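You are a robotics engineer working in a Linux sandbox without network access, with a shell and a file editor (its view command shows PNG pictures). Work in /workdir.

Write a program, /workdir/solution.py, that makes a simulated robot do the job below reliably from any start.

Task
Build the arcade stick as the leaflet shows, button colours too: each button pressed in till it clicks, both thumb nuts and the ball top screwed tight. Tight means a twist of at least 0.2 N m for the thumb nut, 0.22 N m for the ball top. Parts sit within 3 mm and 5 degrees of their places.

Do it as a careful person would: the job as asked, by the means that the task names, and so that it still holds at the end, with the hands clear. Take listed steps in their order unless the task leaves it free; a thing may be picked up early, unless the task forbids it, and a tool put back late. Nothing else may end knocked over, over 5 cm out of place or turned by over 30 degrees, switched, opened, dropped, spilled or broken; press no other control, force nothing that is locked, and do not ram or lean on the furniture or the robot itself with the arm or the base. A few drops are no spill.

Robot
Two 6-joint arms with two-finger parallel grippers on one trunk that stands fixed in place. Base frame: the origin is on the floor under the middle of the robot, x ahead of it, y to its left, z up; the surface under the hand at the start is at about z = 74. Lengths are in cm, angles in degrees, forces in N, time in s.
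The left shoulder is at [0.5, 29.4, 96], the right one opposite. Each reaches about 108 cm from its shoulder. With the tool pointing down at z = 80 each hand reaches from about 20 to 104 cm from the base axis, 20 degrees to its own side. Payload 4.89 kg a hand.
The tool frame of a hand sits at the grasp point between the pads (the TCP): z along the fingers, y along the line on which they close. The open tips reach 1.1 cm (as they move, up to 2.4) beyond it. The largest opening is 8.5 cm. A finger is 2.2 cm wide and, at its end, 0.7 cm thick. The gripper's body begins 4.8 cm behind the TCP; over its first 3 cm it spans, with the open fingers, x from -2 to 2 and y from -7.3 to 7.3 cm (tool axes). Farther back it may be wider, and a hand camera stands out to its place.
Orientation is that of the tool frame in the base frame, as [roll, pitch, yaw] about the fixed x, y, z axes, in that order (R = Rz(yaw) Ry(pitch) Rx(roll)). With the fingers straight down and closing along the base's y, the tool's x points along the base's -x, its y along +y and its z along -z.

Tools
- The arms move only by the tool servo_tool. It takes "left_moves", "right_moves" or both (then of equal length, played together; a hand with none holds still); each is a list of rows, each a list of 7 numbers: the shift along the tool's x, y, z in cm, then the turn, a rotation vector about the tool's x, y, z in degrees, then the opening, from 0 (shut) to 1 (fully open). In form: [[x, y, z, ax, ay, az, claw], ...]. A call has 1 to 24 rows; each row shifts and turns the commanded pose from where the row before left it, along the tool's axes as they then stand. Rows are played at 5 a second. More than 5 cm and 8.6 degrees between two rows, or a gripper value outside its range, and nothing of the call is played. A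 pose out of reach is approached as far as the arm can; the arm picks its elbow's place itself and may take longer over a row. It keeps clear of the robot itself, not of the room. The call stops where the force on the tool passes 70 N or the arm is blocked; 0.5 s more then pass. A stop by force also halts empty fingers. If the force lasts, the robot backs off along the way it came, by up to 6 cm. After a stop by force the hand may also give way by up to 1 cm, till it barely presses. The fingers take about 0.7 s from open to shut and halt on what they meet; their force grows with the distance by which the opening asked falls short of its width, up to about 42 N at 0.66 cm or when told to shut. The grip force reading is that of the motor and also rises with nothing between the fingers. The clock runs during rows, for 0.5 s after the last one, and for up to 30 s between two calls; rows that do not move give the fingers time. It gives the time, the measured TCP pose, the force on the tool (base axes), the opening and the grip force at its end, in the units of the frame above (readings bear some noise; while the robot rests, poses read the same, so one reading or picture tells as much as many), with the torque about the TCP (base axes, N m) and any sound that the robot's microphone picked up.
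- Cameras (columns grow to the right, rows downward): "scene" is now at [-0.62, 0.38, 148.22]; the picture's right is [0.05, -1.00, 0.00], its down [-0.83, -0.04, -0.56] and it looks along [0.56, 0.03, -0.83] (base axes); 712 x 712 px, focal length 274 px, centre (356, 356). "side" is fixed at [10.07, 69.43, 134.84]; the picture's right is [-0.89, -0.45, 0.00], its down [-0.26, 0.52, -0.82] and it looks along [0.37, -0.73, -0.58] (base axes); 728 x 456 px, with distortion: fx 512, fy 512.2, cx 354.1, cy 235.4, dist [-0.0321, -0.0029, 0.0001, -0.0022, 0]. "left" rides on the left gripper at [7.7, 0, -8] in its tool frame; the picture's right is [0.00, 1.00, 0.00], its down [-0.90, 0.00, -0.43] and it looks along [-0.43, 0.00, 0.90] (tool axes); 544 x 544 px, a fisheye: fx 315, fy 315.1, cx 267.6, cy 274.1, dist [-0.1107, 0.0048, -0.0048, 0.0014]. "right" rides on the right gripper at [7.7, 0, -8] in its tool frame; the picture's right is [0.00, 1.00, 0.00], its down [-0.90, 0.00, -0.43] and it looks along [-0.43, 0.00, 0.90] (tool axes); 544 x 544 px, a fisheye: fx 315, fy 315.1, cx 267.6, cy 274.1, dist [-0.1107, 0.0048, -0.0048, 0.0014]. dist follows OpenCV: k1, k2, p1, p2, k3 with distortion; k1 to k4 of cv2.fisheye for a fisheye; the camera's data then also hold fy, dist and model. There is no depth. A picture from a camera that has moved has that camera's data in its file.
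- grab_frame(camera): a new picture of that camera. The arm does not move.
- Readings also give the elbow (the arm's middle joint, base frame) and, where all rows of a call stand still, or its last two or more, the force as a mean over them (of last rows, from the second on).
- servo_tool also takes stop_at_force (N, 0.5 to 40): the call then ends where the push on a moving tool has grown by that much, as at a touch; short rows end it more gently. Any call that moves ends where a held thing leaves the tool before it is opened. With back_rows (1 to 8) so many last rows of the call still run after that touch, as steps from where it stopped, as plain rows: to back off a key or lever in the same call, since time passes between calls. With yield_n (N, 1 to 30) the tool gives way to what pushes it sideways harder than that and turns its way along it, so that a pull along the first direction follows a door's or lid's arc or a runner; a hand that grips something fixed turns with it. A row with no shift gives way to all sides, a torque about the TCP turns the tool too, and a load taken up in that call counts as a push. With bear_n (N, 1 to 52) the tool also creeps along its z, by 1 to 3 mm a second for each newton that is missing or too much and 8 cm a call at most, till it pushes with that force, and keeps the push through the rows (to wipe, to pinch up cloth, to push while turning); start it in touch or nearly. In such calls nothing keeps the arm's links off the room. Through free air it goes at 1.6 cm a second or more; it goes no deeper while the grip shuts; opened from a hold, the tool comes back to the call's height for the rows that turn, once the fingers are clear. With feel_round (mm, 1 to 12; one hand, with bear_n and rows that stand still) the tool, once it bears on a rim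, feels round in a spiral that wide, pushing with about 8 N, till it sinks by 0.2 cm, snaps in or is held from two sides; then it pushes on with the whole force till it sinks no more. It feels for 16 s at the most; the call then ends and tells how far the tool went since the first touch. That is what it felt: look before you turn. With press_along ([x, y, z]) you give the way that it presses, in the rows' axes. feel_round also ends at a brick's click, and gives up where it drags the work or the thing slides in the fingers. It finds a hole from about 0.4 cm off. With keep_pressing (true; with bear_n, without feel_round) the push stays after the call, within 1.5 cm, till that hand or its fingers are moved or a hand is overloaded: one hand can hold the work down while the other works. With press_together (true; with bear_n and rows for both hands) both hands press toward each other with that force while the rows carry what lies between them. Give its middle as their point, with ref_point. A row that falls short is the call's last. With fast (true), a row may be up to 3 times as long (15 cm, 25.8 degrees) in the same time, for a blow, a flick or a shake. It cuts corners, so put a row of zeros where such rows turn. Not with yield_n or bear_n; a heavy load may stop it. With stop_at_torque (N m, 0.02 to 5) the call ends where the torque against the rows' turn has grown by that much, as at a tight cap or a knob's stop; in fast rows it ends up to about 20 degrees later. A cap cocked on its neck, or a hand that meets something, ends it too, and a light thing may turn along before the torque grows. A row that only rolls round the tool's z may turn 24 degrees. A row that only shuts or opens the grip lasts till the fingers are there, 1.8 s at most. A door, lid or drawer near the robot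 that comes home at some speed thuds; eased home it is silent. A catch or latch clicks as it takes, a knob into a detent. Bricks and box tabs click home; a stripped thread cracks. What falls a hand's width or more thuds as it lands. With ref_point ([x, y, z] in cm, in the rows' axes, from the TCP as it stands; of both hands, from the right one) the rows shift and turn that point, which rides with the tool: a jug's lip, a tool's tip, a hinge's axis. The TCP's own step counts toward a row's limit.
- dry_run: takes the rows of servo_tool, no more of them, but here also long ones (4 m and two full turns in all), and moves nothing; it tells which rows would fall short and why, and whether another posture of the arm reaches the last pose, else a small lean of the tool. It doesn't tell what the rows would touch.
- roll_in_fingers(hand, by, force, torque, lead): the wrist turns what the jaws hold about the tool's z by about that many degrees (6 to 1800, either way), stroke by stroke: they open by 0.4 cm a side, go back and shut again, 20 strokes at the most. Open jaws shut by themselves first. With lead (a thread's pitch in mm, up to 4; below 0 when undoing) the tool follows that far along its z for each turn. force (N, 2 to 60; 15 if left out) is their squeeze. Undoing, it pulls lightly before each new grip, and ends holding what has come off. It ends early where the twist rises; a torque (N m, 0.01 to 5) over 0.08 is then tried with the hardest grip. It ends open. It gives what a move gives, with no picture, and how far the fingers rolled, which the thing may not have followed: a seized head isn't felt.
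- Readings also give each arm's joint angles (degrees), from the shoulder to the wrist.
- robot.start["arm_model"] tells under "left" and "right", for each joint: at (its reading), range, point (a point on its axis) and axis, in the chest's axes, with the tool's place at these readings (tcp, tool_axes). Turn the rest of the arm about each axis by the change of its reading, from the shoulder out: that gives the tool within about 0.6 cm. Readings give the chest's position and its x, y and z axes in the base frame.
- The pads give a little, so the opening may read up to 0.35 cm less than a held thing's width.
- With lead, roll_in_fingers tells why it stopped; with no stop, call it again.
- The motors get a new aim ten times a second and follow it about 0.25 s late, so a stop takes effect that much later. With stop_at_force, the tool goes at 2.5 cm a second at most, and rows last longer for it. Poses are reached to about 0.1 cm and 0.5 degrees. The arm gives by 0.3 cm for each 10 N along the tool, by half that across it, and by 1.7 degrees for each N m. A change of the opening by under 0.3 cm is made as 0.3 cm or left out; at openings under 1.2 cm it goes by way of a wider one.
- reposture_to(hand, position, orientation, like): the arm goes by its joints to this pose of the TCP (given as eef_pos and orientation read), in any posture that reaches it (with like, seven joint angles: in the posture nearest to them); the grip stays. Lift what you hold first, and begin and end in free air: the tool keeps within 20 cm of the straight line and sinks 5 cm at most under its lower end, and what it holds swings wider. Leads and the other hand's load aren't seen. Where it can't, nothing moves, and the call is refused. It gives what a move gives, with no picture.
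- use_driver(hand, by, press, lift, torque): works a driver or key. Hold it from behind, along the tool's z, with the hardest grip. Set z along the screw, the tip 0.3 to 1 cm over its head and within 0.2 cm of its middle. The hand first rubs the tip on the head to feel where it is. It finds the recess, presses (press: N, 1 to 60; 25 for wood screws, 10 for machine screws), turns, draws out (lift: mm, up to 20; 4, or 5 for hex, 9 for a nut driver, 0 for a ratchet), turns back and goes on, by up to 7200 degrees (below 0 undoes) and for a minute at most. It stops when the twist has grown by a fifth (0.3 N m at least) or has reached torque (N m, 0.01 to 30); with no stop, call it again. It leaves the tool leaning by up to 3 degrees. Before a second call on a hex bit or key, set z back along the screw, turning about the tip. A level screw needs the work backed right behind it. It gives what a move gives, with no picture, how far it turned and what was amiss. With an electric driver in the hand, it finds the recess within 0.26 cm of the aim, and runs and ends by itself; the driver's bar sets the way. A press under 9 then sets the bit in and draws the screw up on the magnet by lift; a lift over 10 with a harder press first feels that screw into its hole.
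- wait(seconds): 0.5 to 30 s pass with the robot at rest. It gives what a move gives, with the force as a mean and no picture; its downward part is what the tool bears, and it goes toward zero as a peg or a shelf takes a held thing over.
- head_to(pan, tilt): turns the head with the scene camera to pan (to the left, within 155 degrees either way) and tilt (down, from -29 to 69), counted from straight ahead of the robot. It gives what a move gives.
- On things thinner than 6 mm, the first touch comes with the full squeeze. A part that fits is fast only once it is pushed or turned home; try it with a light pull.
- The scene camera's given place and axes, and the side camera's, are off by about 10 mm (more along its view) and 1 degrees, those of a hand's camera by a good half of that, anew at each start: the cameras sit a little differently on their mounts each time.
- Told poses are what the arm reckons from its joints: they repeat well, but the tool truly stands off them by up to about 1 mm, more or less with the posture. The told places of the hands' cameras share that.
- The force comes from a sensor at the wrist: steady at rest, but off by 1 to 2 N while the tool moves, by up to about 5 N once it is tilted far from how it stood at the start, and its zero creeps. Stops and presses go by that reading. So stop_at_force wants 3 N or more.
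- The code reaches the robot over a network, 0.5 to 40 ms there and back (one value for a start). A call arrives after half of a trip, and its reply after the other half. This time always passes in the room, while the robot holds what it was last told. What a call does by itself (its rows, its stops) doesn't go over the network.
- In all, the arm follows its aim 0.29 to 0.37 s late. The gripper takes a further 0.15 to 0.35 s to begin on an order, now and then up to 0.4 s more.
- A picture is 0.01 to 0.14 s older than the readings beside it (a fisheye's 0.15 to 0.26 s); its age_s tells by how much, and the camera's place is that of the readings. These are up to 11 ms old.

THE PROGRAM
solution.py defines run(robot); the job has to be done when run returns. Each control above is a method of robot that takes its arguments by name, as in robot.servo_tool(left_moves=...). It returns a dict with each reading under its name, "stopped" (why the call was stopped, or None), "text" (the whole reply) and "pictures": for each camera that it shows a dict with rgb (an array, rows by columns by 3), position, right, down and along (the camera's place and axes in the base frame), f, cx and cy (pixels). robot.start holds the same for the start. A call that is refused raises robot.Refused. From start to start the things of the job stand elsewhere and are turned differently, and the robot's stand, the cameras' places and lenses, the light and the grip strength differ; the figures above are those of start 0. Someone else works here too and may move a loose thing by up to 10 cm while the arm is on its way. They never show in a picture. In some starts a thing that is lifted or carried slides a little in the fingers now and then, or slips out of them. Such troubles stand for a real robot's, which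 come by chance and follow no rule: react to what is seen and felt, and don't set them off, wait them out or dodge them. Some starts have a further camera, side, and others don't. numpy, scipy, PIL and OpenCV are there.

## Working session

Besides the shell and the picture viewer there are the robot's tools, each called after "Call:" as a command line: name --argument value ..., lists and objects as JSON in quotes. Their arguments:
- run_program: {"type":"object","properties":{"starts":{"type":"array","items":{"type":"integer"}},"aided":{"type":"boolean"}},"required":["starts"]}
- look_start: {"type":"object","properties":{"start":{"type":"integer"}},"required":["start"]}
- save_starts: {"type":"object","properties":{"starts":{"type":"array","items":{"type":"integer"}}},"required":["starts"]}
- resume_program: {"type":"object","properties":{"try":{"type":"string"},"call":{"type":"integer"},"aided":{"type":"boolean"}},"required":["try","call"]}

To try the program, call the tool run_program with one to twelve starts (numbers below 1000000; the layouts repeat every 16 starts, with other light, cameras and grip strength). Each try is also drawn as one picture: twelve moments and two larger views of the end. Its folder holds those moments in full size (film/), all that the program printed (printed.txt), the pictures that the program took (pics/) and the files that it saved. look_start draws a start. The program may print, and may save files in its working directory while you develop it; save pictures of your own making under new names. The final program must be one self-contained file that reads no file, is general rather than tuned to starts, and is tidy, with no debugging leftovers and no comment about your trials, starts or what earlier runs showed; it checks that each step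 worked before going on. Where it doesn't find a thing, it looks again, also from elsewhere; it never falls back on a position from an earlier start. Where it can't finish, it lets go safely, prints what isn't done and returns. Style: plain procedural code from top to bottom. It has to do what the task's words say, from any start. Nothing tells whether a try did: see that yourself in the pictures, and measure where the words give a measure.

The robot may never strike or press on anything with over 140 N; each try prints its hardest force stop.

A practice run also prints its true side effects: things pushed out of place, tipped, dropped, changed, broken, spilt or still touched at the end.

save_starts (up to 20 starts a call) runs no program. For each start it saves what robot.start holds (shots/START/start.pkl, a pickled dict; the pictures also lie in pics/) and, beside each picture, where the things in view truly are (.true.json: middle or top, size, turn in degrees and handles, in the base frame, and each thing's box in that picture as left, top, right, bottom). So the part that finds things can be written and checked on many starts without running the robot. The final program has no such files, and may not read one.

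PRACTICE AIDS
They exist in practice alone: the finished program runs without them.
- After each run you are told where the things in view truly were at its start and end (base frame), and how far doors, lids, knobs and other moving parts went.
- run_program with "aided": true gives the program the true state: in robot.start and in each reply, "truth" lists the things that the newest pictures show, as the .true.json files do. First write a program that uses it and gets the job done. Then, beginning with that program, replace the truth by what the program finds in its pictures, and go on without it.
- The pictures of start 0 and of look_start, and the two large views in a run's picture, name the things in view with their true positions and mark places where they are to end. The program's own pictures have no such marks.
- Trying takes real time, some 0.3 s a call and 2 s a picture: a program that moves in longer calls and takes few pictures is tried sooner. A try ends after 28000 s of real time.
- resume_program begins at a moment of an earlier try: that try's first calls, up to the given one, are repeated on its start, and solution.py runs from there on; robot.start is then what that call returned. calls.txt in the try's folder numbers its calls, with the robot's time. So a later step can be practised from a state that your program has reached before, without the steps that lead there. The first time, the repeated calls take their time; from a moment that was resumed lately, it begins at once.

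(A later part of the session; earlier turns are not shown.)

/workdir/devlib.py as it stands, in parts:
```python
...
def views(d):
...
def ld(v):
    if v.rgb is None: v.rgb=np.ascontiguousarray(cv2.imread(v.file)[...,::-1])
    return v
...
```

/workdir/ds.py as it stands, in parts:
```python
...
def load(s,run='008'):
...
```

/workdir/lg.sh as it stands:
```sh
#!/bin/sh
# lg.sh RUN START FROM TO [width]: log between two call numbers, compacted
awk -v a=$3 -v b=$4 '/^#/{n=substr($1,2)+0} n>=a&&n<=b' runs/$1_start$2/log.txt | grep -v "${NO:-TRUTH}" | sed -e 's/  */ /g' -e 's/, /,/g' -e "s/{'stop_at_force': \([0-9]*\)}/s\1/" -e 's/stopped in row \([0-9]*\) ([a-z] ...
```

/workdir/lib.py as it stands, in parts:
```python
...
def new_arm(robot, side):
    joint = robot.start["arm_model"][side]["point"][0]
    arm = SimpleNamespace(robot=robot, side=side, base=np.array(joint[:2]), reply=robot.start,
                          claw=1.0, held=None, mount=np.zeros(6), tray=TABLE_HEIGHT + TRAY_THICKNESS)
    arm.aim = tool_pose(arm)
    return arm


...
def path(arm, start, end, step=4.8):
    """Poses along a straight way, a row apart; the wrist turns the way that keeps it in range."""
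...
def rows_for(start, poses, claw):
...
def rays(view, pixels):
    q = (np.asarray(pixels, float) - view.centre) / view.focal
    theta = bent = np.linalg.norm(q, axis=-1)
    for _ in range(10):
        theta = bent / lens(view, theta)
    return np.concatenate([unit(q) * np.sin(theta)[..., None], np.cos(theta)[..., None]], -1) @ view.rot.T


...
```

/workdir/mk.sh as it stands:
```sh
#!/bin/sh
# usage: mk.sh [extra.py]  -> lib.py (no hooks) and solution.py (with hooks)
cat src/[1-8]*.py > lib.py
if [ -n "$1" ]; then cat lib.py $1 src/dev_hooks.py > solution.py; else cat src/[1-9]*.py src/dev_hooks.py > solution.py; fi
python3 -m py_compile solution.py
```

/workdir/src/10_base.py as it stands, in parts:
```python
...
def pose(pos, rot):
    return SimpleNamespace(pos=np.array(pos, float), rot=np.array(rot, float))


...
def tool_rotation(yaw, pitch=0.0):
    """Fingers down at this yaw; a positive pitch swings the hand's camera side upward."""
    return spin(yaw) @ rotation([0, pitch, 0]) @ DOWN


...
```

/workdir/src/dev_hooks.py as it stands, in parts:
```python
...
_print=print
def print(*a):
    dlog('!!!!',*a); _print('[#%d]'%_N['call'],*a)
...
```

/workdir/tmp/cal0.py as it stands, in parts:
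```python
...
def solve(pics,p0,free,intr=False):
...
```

```bash
cd /workdir && cat devlib.py; ./lg.sh 013 60 222 232 220
```

```text
import pickle,json,glob,os,numpy as np,cv2
from types import SimpleNamespace
def views(d):
    metas=[(f,json.load(open(f))) for f in sorted(glob.glob(d+'/pics/*.json')) if 'true' not in f and not os.path.basename(f).startswith('000') and ('left' in f or 'right' in f)]
    out={};f=open(d+'/views.pk','rb');k=0
    while True:
        try: v=pickle.load(f)
        except EOFError: break
        for n in('told','tool'): v[n]=SimpleNamespace(**v[n])
        for j in range(k,len(metas)):
            if np.allclose(metas[j][1]['position'],v['told'].pos,atol=2e-3):
                v['file']=metas[j][0][:-4]+'png';k=j+1;break
        else: continue
        out[v['id']]=SimpleNamespace(**v)
    return out
def ld(v):
    if v.rgb is None: v.rgb=np.ascontiguousarray(cv2.imread(v.file)[...,::-1])
    return v
def save(n,im): cv2.imwrite(n,np.ascontiguousarray(im[...,::-1]) if im.ndim==3 else im)
def tile(ims,cols):
    ims=list(ims)
    while len(ims)%cols: ims.append(0*ims[0])
    return np.vstack([np.hstack(ims[i:i+cols]) for i in range(0,len(ims),cols)])
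def label(im,t):
    im=np.ascontiguousarray(im);cv2.putText(im,str(t),(3,13),0,.45,(0,0,0),3);cv2.putText(im,str(t),(3,13),0,.45,(255,255,0));return im
def bright(im,g=.75): return (255*(im/255.)**g).astype(np.uint8)
if __name__=='__main__':
    import sys
    V=views(sys.argv[1]);cols=int(sys.argv[2]);sc=float(sys.argv[3]);b=list(map(int,sys.argv[4].split(',')))
    save('tmp/a.png',tile([label(cv2.resize(bright(ld(V[int(i)]).rgb[::-1,::-1][b[1]:b[3],b[0]:b[2]]),None,fx=sc,fy=sc,interpolation=cv2.INTER_CUBIC),i) for i in sys.argv[5:]],cols))
#222 774 R feel_down<touch_height<mount_button s3 [61.59,6.11,83.02] y179 g 0.0 11.8 TOUCH10
 = touch_height <mount_button 80.60 off 0.15
#223 775 R press<mount_button {'bear_n': 14} [61.57,6.11,82.9] y179 F [-3.5,-2.0,12.5] Tz 0.02 g 0.0 12.6 heard: snap
#224 776 R move<mount_button [61.58,6.09,85.24] y179 g 0.0 17.9 
#225 779 R move<travel<look_closely [31.34,-19.94,86.56] y162 g 8.51 0.2 
#226 pic 54 look_closely<find_round<fetch_round
#227 782 R move<travel<look_closely [31.35,-19.91,86.54] y-127 Tz 0.02 g 8.51 0.0 
#228 pic 55 look_closely<find_round<fetch_round
 = recognise <find_round want blue near [ 31. -20.]: blue button [31.19,-19.97,75.52] rv[-115.8,6.9,132.4] sup 0.66 n131 tilt 82 1.2s
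 = work_spot <stand_up (array([38.45157042,22.1020287 ,74.57327643]),np.float64(89.82656105938445))
 = choose_grip <stand_up [30.25,-19.87,77.19] rv[8.0,149.8,-2.1] gap 4.8 room 1.13 cost 0.0
#229 787 R move<travel<grasp [30.2,-19.88,85.63] [179.9,29.8,173.9] F [1.2,-1.4,-2.4] Tz 0.1 g 4.79 0.0 
#230 788 R feel_down<grasp<stand_up s5 [30.22,-19.86,85.51] [179.9,29.7,174.0] F [0.8,-1.6,-2.6] Tz 0.14 g 4.79 0.0 right hand out of reach,approached as far as the arm can: row 1 (row 1: the arm would meet the robot's b
!!!! blue button: a finger met something beside the button
#231 789 R set_gap<release<recover [30.28,-19.86,85.47] [179.8,30.0,173.9] F [0.5,-2.0,-2.3] Tz 0.18 g 5.52 0.1 
#232 790 R move<release<recover [30.16,-19.85,94.92] [179.8,30.0,173.9] F [1.1,-1.7,-2.7] Tz 0.12 g 5.52 0.0 
```

```bash
cd /workdir && python3 devlib.py runs/013_start48 2 1.3 0,0,544,544 57 58; grep "^#230" runs/013_start60/log.txt; grep "^#4[12][0-9]" runs/013_start50/log.txt | grep -i "reach\|short" | cut -c1-500; ./lg.sh 013 50 414 432 250; ./lg.sh 013 50 474 490 250
```

```text
#230 788/1355 R feel_down<grasp<stand_up {'stop_at_force': 5} [30.22, -19.86, 85.51] [179.9, 29.7, 174.0] F [0.8, -1.6, -2.6] Tz 0.14 g 4.79 0.0 right hand out of reach, approached as far as the arm can: row 1 (row 1: the arm would meet the robot's body; short by 0.4 cm and 0.0 degrees)
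#421 1049/1856 R move<release<put_down  [38.31, 23.3, 81.97] [-179.6, -48.3, -90.3] F [-1.2, -2.7, -2.2] Tz 0.12 g 4.79 0.0 right hand out of reach, approached as far as the arm can: row 2 (row 2: joint 3 at its end (1 is at the shoulder); short by 4.3 cm and 0.0 degrees)
#422 1050/1857 R move<release<put_down  [38.24, 23.18, 84.07] [-179.7, -47.8, -90.2] F [-0.7, -2.9, -2.4] Tz 0.07 g 4.79 0.1 right hand out of reach, approached as far as the arm can: row 1 (row 1: joint 3 at its end (1 is at the shoulder); short by 2.2 cm and 0.0 degrees)
#424 1052/1859 R move<release<recover  [38.2, 22.95, 86.53] [-179.5, -47.6, -90.3] F [-0.6, -3.0, -3.1] Tz 0.06 g 5.51 0.1 right hand out of reach, approached as far as the arm can: row 1 (row 1: joint 3 at its end (1 is at the shoulder); short by 1.3 cm and 0.0 degrees)
#425 1053/1859 R move<release<recover  [38.17, 22.92, 87.14] [-179.4, -47.4, -90.3] F [-1.1, -3.3, -2.6] Tz 0.1 g 5.51 0.0 right hand out of reach, approached as far as the arm can: row 1 (row 1: joint 3 at its end (1 is at the shoulder); short by 0.7 cm and 0.0 degrees)
#414 1034 R move<travel<grasp [38.38,21.21,85.58] [179.9,30.0,-89.9] F [2.7,0.5,1.0] Tz 0.23 g 4.79 0.1 
#415 1037 R feel_down<grasp<stand_up s5 [38.38,21.23,77.85] [179.9,30.0,-89.9] F [2.9,0.5,1.1] Tz 0.24 g 4.79 0.0 
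#416 1039 R set_gap<grasp<stand_up [38.39,21.22,77.84] [179.9,30.0,-89.9] F [3.2,0.5,1.1] Tz 0.25 g 3.34 35.9 
#417 1044 R move<travel<carry [38.3,23.53,78.69] [-179.8,-47.4,-90.1] F [-0.8,-2.8,-2.7] Tz 0.09 g 3.34 36.0 
#418 1044 R move<travel<carry [38.34,23.48,78.71] [-179.6,-48.4,-90.3] F [-1.1,-2.9,-2.3] Tz 0.12 g 3.34 35.0 
#419 1047 R feel_down<put_down<stand_up s3 [38.33,23.54,77.46] [-179.6,-48.4,-90.3] F [-0.9,-3.1,-2.6] Tz 0.09 g 3.34 36.1 TOUCH9
#420 1048 R set_gap<release<put_down [38.35,23.42,77.43] [-179.7,-48.4,-90.3] F [-0.6,-3.1,-2.2] Tz 0.07 g 4.79 0.0 
#421 1049 R move<release<put_down [38.31,23.3,81.97] [-179.6,-48.3,-90.3] F [-1.2,-2.7,-2.2] Tz 0.12 g 4.79 0.0 right hand out of reach,approached as far as the arm can: row 2 (row 2: joint 3 at its end (1 is at the shoulder); short by 4.3 cm and 0.0
#422 1050 R move<release<put_down [38.24,23.18,84.07] [-179.7,-47.8,-90.2] F [-0.7,-2.9,-2.4] Tz 0.07 g 4.79 0.1 right hand out of reach,approached as far as the arm can: row 1 (row 1: joint 3 at its end (1 is at the shoulder); short by 2.2 cm and 0.
!!!! yellow button: the hand did not get to its place
#423 1051 R set_gap<release<recover [38.24,23.19,84.07] [-179.7,-47.8,-90.2] F [-0.4,-2.8,-2.4] Tz 0.04 g 5.51 0.1 
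#424 1052 R move<release<recover [38.2,22.95,86.53] [-179.5,-47.6,-90.3] F [-0.6,-3.0,-3.1] Tz 0.06 g 5.51 0.1 right hand out of reach,approached as far as the arm can: row 1 (row 1: joint 3 at its end (1 is at the shoulder); short by 1.3 cm and 0.0 
#425 1053 R move<release<recover [38.17,22.92,87.14] [-179.4,-47.4,-90.3] F [-1.1,-3.3,-2.6] Tz 0.1 g 5.51 0.0 right hand out of reach,approached as far as the arm can: row 1 (row 1: joint 3 at its end (1 is at the shoulder); short by 0.7 cm and 0.0 
!!!! While clearing the hand: the hand did not get to its place
#426 1055 R move<travel<look_closely [38.28,22.15,86.64] y-92 Tz 0.02 g 8.51 0.0 
#427 pic 99 look_closely<find_round<fetch_round
#428 1058 R move<travel<look_closely [38.33,22.11,86.51] y-162 Tz 0.02 g 8.51 0.2 
#429 pic 100 look_closely<find_round<fetch_round
 = recognise <find_round want yellow near [38.5 22.4]: yellow button [38.4,22.15,76.04] rv[-0.0,-0.0,0.0] sup 0.66 n134 tilt 0 2.2s
 = choose_grip <fetch_round [38.4,22.15,78.42] rv[76.1,-163.1,-0.0] gap 4.8 room 3.41 cost 0.0
#430 1062 R move<travel<grasp [38.45,22.15,85.57] y-130 Tz 0.02 g 4.79 0.0 
#431 1066 R feel_down<grasp<fetch_round s5 [38.42,22.13,78.39] y-130 Tz 0.02 g 4.79 0.1 
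#432 1068 R set_gap<grasp<fetch_round [38.42,22.14,78.39] y-130 g 3.34 36.0 
#474 1135 R move<travel<look_closely [44.77,-21.51,86.54] y-134 Tz 0.02 g 8.51 0.1 
#475 pic 110 look_closely<find_round<fetch_round
 = recognise <find_round want black near [ 44.2 -21.7]: black washer [44.21,-21.49,75.73] rv[-0.0,-0.0,-0.0] sup 0.76 n112 tilt 0 2.0s
#476 1139 R move<travel<look_closely [31.49,-12.49,86.57] y-115 Tz 0.02 g 8.51 0.0 
#477 pic 111 look_closely<find_round<fetch_round
#478 1142 R move<travel<look_closely [31.55,-12.48,86.56] y174 Tz 0.02 g 8.51 0.0 
#479 pic 112 look_closely<find_round<fetch_round
 = recognise <find_round want black near [ 31. -12.4]: black sleeve [31.81,-11.98,74.62] rv[-3.4,85.6,2.6] sup 0.85 n132 tilt 86 1.7s
 = work_spot <stand_up (array([38.50497584,22.07124362,74.59691531]),np.float64(89.78712202093642))
 = choose_grip <stand_up [32.79,-11.91,76.76] rv[172.8,5.9,-46.3] gap 2.7 room 0.46 cost 0.0
#480 1150 R move<travel<grasp [32.85,-11.88,85.53] [-179.9,30.0,4.1] Tz -0.08 g 2.77 0.0 
#481 1150 R move<travel<grasp [32.82,-11.89,85.59] [180.0,30.0,4.0] Tz -0.05 g 2.77 0.0 
#482 1155 R feel_down<grasp<stand_up s5 [32.97,-11.87,76.81] [180.0,30.0,4.0] Tz -0.05 g 2.77 0.1 
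#483 1156 R set_gap<grasp<stand_up [32.97,-11.88,76.8] [180.0,30.0,4.0] Tz -0.05 g 1.29 35.5 
#484 servo_tool RAISED Refused('row 5 steps farther than a row can; nothing moved')
!!!! shaft sleeve: row 5 steps farther than a row can; nothing moved
#485 servo_tool RAISED Refused('row 5 steps farther than a row can; nothing moved')
!!!! While clearing the hand: row 5 steps farther than a row can; nothing moved
#486 servo_tool RAISED Refused('row 5 steps farther than a row can; nothing moved')
!!!! While clearing the hand: row 5 steps farther than a row can; nothing moved
#487 1157 R feel_down<recover s4 [32.99,-11.87,76.77] [180.0,30.0,3.9] F [2.0,-0.7,0.8] Tz -0.06 g 1.29 35.6 TOUCH2
#488 1158 R set_gap<release<recover [32.98,-11.87,76.77] [180.0,30.0,3.9] Tz -0.07 g 2.01 0.0 
#489 1160 R move<release<recover [32.93,-11.89,86.62] [180.0,30.0,3.9] Tz -0.02 g 2.01 0.1 
#490 1164 R move<travel<look_closely [55.43,17.54,88.02] y-104 Tz 0.02 g 8.51 0.1 
```

View /workdir/tmp/a.png

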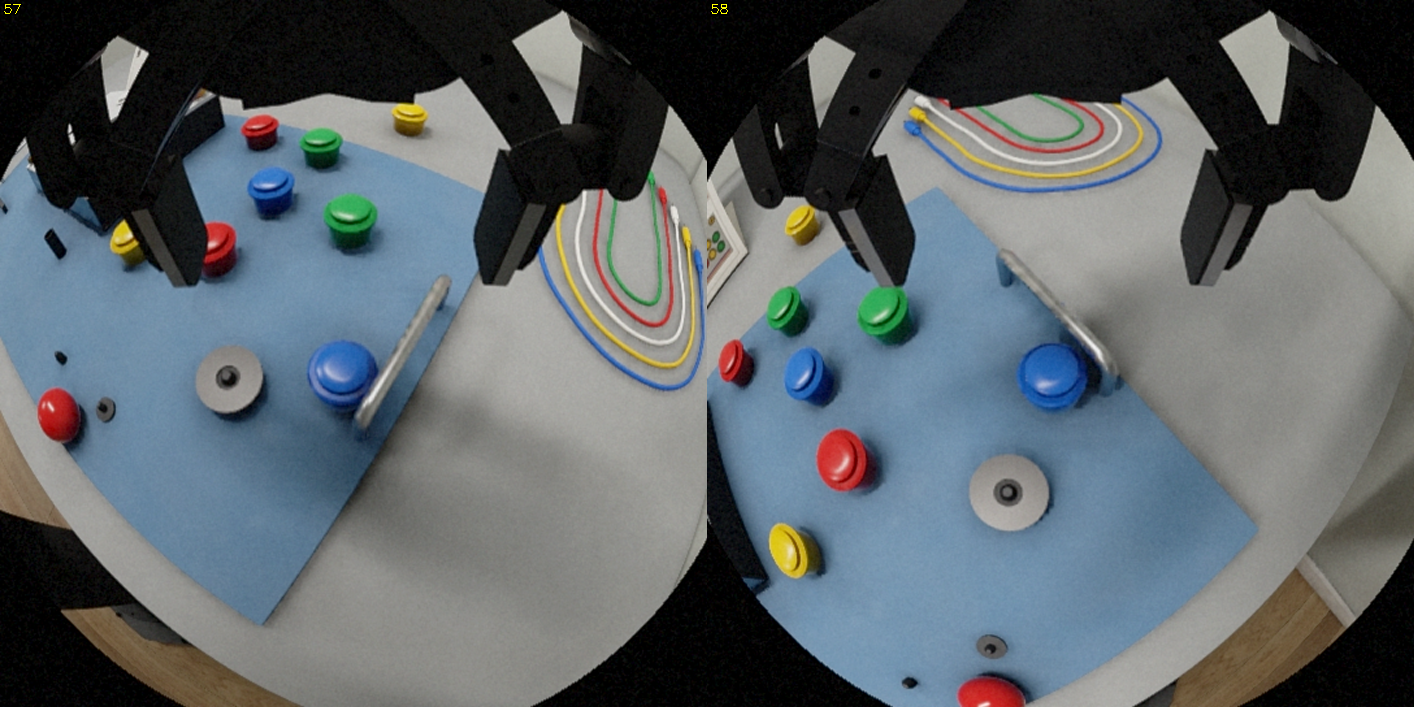

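```bash
cd /workdir && cat > tmp/h.py <<'EOF'
from lib import *
from devlib import *
V=views('runs/013_start48')
def tri(obs):
    A=np.zeros((3,3));b=np.zeros(3)
    for i,p in obs:
        v=ld(V[i]); px=543-np.array(p)/1.3; d=rays(v,px); M=np.eye(3)-np.outer(d,d); A+=M;b+=M@v.pos
    return np.linalg.solve(A,b)
for a,b in[((442,283),(1008-707,257)),((363,413),(1108-707,368)),((262,625),(1258-707,530))]:
    p=tri([(57,a),(58,b)]);print(p.round(2),'u',5-p[1],'v',p[0]-56)
st=pickle.load(open('shots/0/start.pkl','rb'))
m=st['arm_model']['right']
for k in m: print(k,np.round(m[k],2).tolist() if not isinstance(m[k],str) else m[k])
print(st['text'][-1500:])
EOF
PYTHONPATH=. python3 tmp/h.py; grep -h " dry " runs/*/log.txt | cut -c1-260 | sort | uniq | head; grep -rh "dry" runs/00*/printed.txt | head -5; sed -n '419,422p' runs/013_start50/calls.txt | cut -c1-300
```

```text
419 1046.8 s servo_tool
420 1048.2 s servo_tool
421 1049.3 s servo_tool
422 1050.2 s servo_toolTraceback (most recent call last):
  File "/workdir/tmp/h.py", line 1, in <module>
    from lib import *
  File "/workdir/lib.py", line 4, in <module>
    import cv2
ModuleNotFoundError: No module named 'cv2'
```

```bash
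cd /workdir && echo $PYTHONPATH; cat > py <<'EOF'
#!/bin/sh
OMP_NUM_THREADS=1 PYTHONPATH=/workdir:$PYTHONPATH exec python3 "$@"
EOF
chmod +x py; ./py tmp/h.py
```

```text
[ 53.82 -33.87  77.83] u 38.87201523954498 v -2.1750247950911117
[ 45.75 -33.74  77.52] u 38.73596324933036 v -10.247217819988514
[ 33.52 -34.94  74.31] u 39.93749496732914 v -22.48395191008609
at [-4.07, -2.71, 0.0, 108.44, 105.98, 90.15, -4.23]
range [[-170.0, 170.0], [-95.0, 112.0], [0.0, 0.0], [2.0, 164.0], [-66.0, 273.0], [-170.0, 170.0], [-175.0, 175.0]]
point [[6.0, -42.0, 0.0], [6.98, -28.24, 0.0], [6.98, -28.24, 0.0], [4.05, -41.16, 42.45], [41.68, -43.84, 31.82], [42.58, -31.17, 31.82], [52.6, -31.91, 21.87]]
axis [[0.0, 0.0, 1.0], [0.07, 1.0, 0.0], [0.0, 0.0, 0.0], [0.07, 1.0, 0.0], [-0.07, -1.0, 0.0], [-1.0, 0.07, -0.0], [0.0, -0.0, -1.0]]Traceback (most recent call last):
  File "/workdir/tmp/h.py", line 13, in <module>
    for k in m: print(k,np.round(m[k],2).tolist() if not isinstance(m[k],str) else m[k])
                        ~~~~~~~~^^^^^^^^
    return _wrapfunc(a, 'round', decimals=decimals, out=out)
    return _wrapit(obj, method, *args, **kwds)
    result = getattr(arr, method)(*args, **kwds)
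numpy._core._exceptions._UFuncOutputCastingError: Cannot cast ufunc 'multiply' output from dtype('float64') to dtype('bool') with casting rule 'same_kind'
```

```bash
cd /workdir && cat > tmp/x_dry.py <<'EOF'
def run(robot):
    arm=new_arm(robot._r,'right')
    def dry(*corners):
        poses,start=[],arm.aim
        for c in corners:
            p=path(arm,start,c); k=int(np.ceil(len(p)/5)); poses+=p[::-1][::k][::-1]; start=c
        t=_time.time()
        r=robot._r.dry_run(right_moves=rows_for(arm.aim,poses,1.0))
        return r,_time.time()-t
    r,t=dry(pose([30.25,-19.87,85.6],tool_rotation(-6,-30)),pose([30.25,-19.87,77.2],tool_rotation(-6,-30)))
    _print({k:(v if k!='pictures' else len(v)) for k,v in r.items()},t)
    r,t=dry(pose([50,-19.87,85.6],tool_rotation(-6,-30)),pose([50,-19.87,77.2],tool_rotation(-6,-30)))
    _print({k:(v if k!='pictures' else len(v)) for k,v in r.items()},t)
    r,t=dry(pose([38,23.3,86],tool_rotation(90,60)))
    _print(r['text'],t)
    for x in (20,25,30,35,40):
        for y in (-32,-20,-8,6):
            line='%d %d '%(x,y)
            for pitch in (0,-30):
                for yaw in range(0,360,45):
                    r,t=dry(pose([x,y,86],tool_rotation(yaw,pitch)),pose([x,y,77],tool_rotation(yaw,pitch)))
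                    line+='.' if 'short' not in r['text'] else ('B' if 'body' in r['text'] else 'x')
                line+=' '
            _print(line)
EOF
./mk.sh tmp/x_dry.py
```

```text
(no output)
```

Call:
run_program --starts '[60]' --aided true

```text
start 60: the program ran to its end; ended at 4 s after 323 calls; force stops 0; side effects: none; picture: runs/014_start60/film.png
truly, at the start (base frame, cm): encoder board middle [40.0, 8.5, 75.2], turned -90.0 degrees; lever unit middle [37.0, 18.3, 78.6], turned -69.0 degrees; top panel middle [51.5, 35.5, 76.6], turned 0.0 degrees; shaft sleeve middle [32.8, 9.4, 75.6], turned 115.0 degrees; dust washer middle [44.2, -21.5, 75.7], turned -90.0 degrees; thumb nut middle [33.0, -7.5, 75.0], turned 164.0 degrees; thumb nut middle [38.8, 1.5, 75.3], turned 175.0 degrees; ball top middle [34.8, -13.1, 76.3], turned -109.0 degrees; blue arcade button middle [56.6, -15.0, 76.0], turned -90.0 degrees; blue arcade button middle [31.2, -20.0, 75.6], turned -96.0 degrees; red arcade button middle [64.3, -6.0, 76.0], turned 156.0 degrees; red arcade button middle [50.4, -15.0, 76.0], turned -90.0 degrees; yellow arcade button middle [72.3, -21.0, 75.4], turned -122.0 degrees; yellow arcade button middle [49.8, -6.6, 76.0], turned -99.0 degrees; green arcade button middle [56.6, -21.5, 76.0], turned -90.0 degrees; green arcade button middle [65.7, -13.0, 76.0], turned 60.0 degrees
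truly, at the end (base frame, cm): encoder board middle [40.0, 8.5, 75.2], turned -90.0 degrees; lever unit middle [37.0, 18.3, 78.6], turned -69.0 degrees; top panel middle [51.5, 35.5, 76.6], turned 0.0 degrees; shaft sleeve middle [32.8, 9.4, 75.6], turned 115.0 degrees; dust washer middle [44.2, -21.5, 75.7], turned -90.0 degrees; thumb nut middle [33.0, -7.5, 75.0], turned 164.0 degrees; thumb nut middle [38.8, 1.5, 75.3], turned 175.0 degrees; ball top middle [34.8, -13.1, 76.3], turned -109.0 degrees; blue arcade button middle [56.6, -15.0, 76.0], turned -90.0 degrees; blue arcade button middle [31.2, -20.0, 75.6], turned -96.0 degrees; red arcade button middle [64.3, -6.0, 76.0], turned 156.0 degrees; red arcade button middle [50.4, -15.0, 76.0], turned -90.0 degrees; yellow arcade button middle [72.3, -21.0, 75.4], turned -122.0 degrees; yellow arcade button middle [49.8, -6.6, 76.0], turned -99.0 degrees; green arcade button middle [56.6, -21.5, 76.0], turned -90.0 degrees; green arcade button middle [65.7, -13.0, 76.0], turned 60.0 degrees
[74.0, 77.1]}, {'name': 'dust washer', 'centre': [44.2, -21.5, 75.7], 'size': [3.8, 3.6, 0.2], 'yaw': -90.0, 'tilt': 0, 'foot_top_z': [75.6, 75.8]}, {'name': 'thumb nut', 'centre': [33.0, -7.5, 75.0], 'size': [2.6, 2.5, 1.4], 'yaw': 164.0, 'tilt': 40, 'foot_top_z': [73.5, 76.5]}, {'name': 'thumb nut', 'centre': [38.8, 1.5, 75.3], 'size': [2.6, 2.5, 1.4], 'yaw': 175.0, 'tilt': 0, 'foot_top_z': [74.6, 75.9]}, {'name': 'ball top', 'centre': [34.8, -13.1, 76.3], 'size': [3.5, 3.5, 3.4], 'yaw': -109.0, 'tilt': 0, 'foot_top_z': [74.6, 78.0]}, {'name': 'blue arcade button', 'centre': [56.6, -15.0, 76.0], 'size': [3.4, 3.4, 2.8], 'yaw': -90.0, 'tilt': 0, 'foot_top_z': [74.6, 77.4]}, {'name': 'blue arcade button', 'centre': [31.2, -20.0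, 75.6], 'size': [3.4, 3.4, 2.8], 'yaw': -96.0, 'tilt': 82, 'foot_top_z': [73.6, 77.6]}, {'name': 'red arcade button', 'centre': [64.3, -6.0, 76.0], 'size': [3.4, 3.4, 2.8], 'yaw': 156.0, 'tilt': 0, 'foot_top_z': [74.6, 77.4]}, {'name': 'red arcade button', 'centre': [50.4, -15.0, 76.0], 'size': [3.4, 3.4, 2.8], 'yaw': -90.0, 'tilt': 0, 'foot_top_z': [74.6, 77.4]}, {'name': 'yellow arcade button', 'centre': [72.3, -21.0, 75.4], 'size': [3.4, 3.4, 2.8], 'yaw': -122.0, 'tilt': 0, 'foot_top_z': [74.0, 76.9]}, {'name': 'yellow arcade button', 'centre': [49.8, -6.6, 76.0], 'size': [3.4, 3.4, 2.8], 'yaw': -99.0, 'tilt': 0, 'foot_top_z': [74.6, 77.4]}, {'name': 'green arcade button', 'centre': [56.6, -21.5, 76.0], 'size': [3.4, 3.4, 2.8], 'yaw': -90.0, 'tilt': 0, 'foot_top_z': [74.6, 77.4]}, {'name': 'green arcade button', 'centre': [65.7, -13.0, 76.0], 'size': [3.4, 3.4, 2.8], 'yaw': 60.0, 'tilt': 0, 'foot_top_z': [74.6, 77.4]}], 'pictures': 0} 0.17250633239746094
right hand would fall short: row 4, 5 (row 4: the arm would meet the other arm; short by 7.6 cm and 14.0 degrees; no clear posture reaches the last pose from here; it does with the tool turned by [30.0, 0.0, 0.0] degrees about the base axes) 0.4551510810852051
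20 -32 BBBBBBBB BBBB.BBB 
20 -20 BBBBBBBB BBBB.BBB 
20 -8 .BBB.xBB .BBB.xBB 
20 6 .BBB.BBB .BBB.BBB 
25 -32 BBBBBBBB BBB....B 
25 -20 ........ BBB..... 
25 -8 ........ .....x.. 
25 6 ........ ........ 
30 -32 BBBBBBBB BBB....B 
30 -20 ........ BBB..... 
30 -8 ........ ........ 
30 6 ........ .....x.. 
35 -32 ........ BB.....B 
35 -20 ........ .B...... 
35 -8 ........ ........ 
35 6 .....x.. .....x.. 
40 -32 ........ BB...... 
40 -20 ........ ........ 
40 -8 ........ ........ 
40 6 ........ .....x.. 
[#0] cpu 2 s, real 79 s
```

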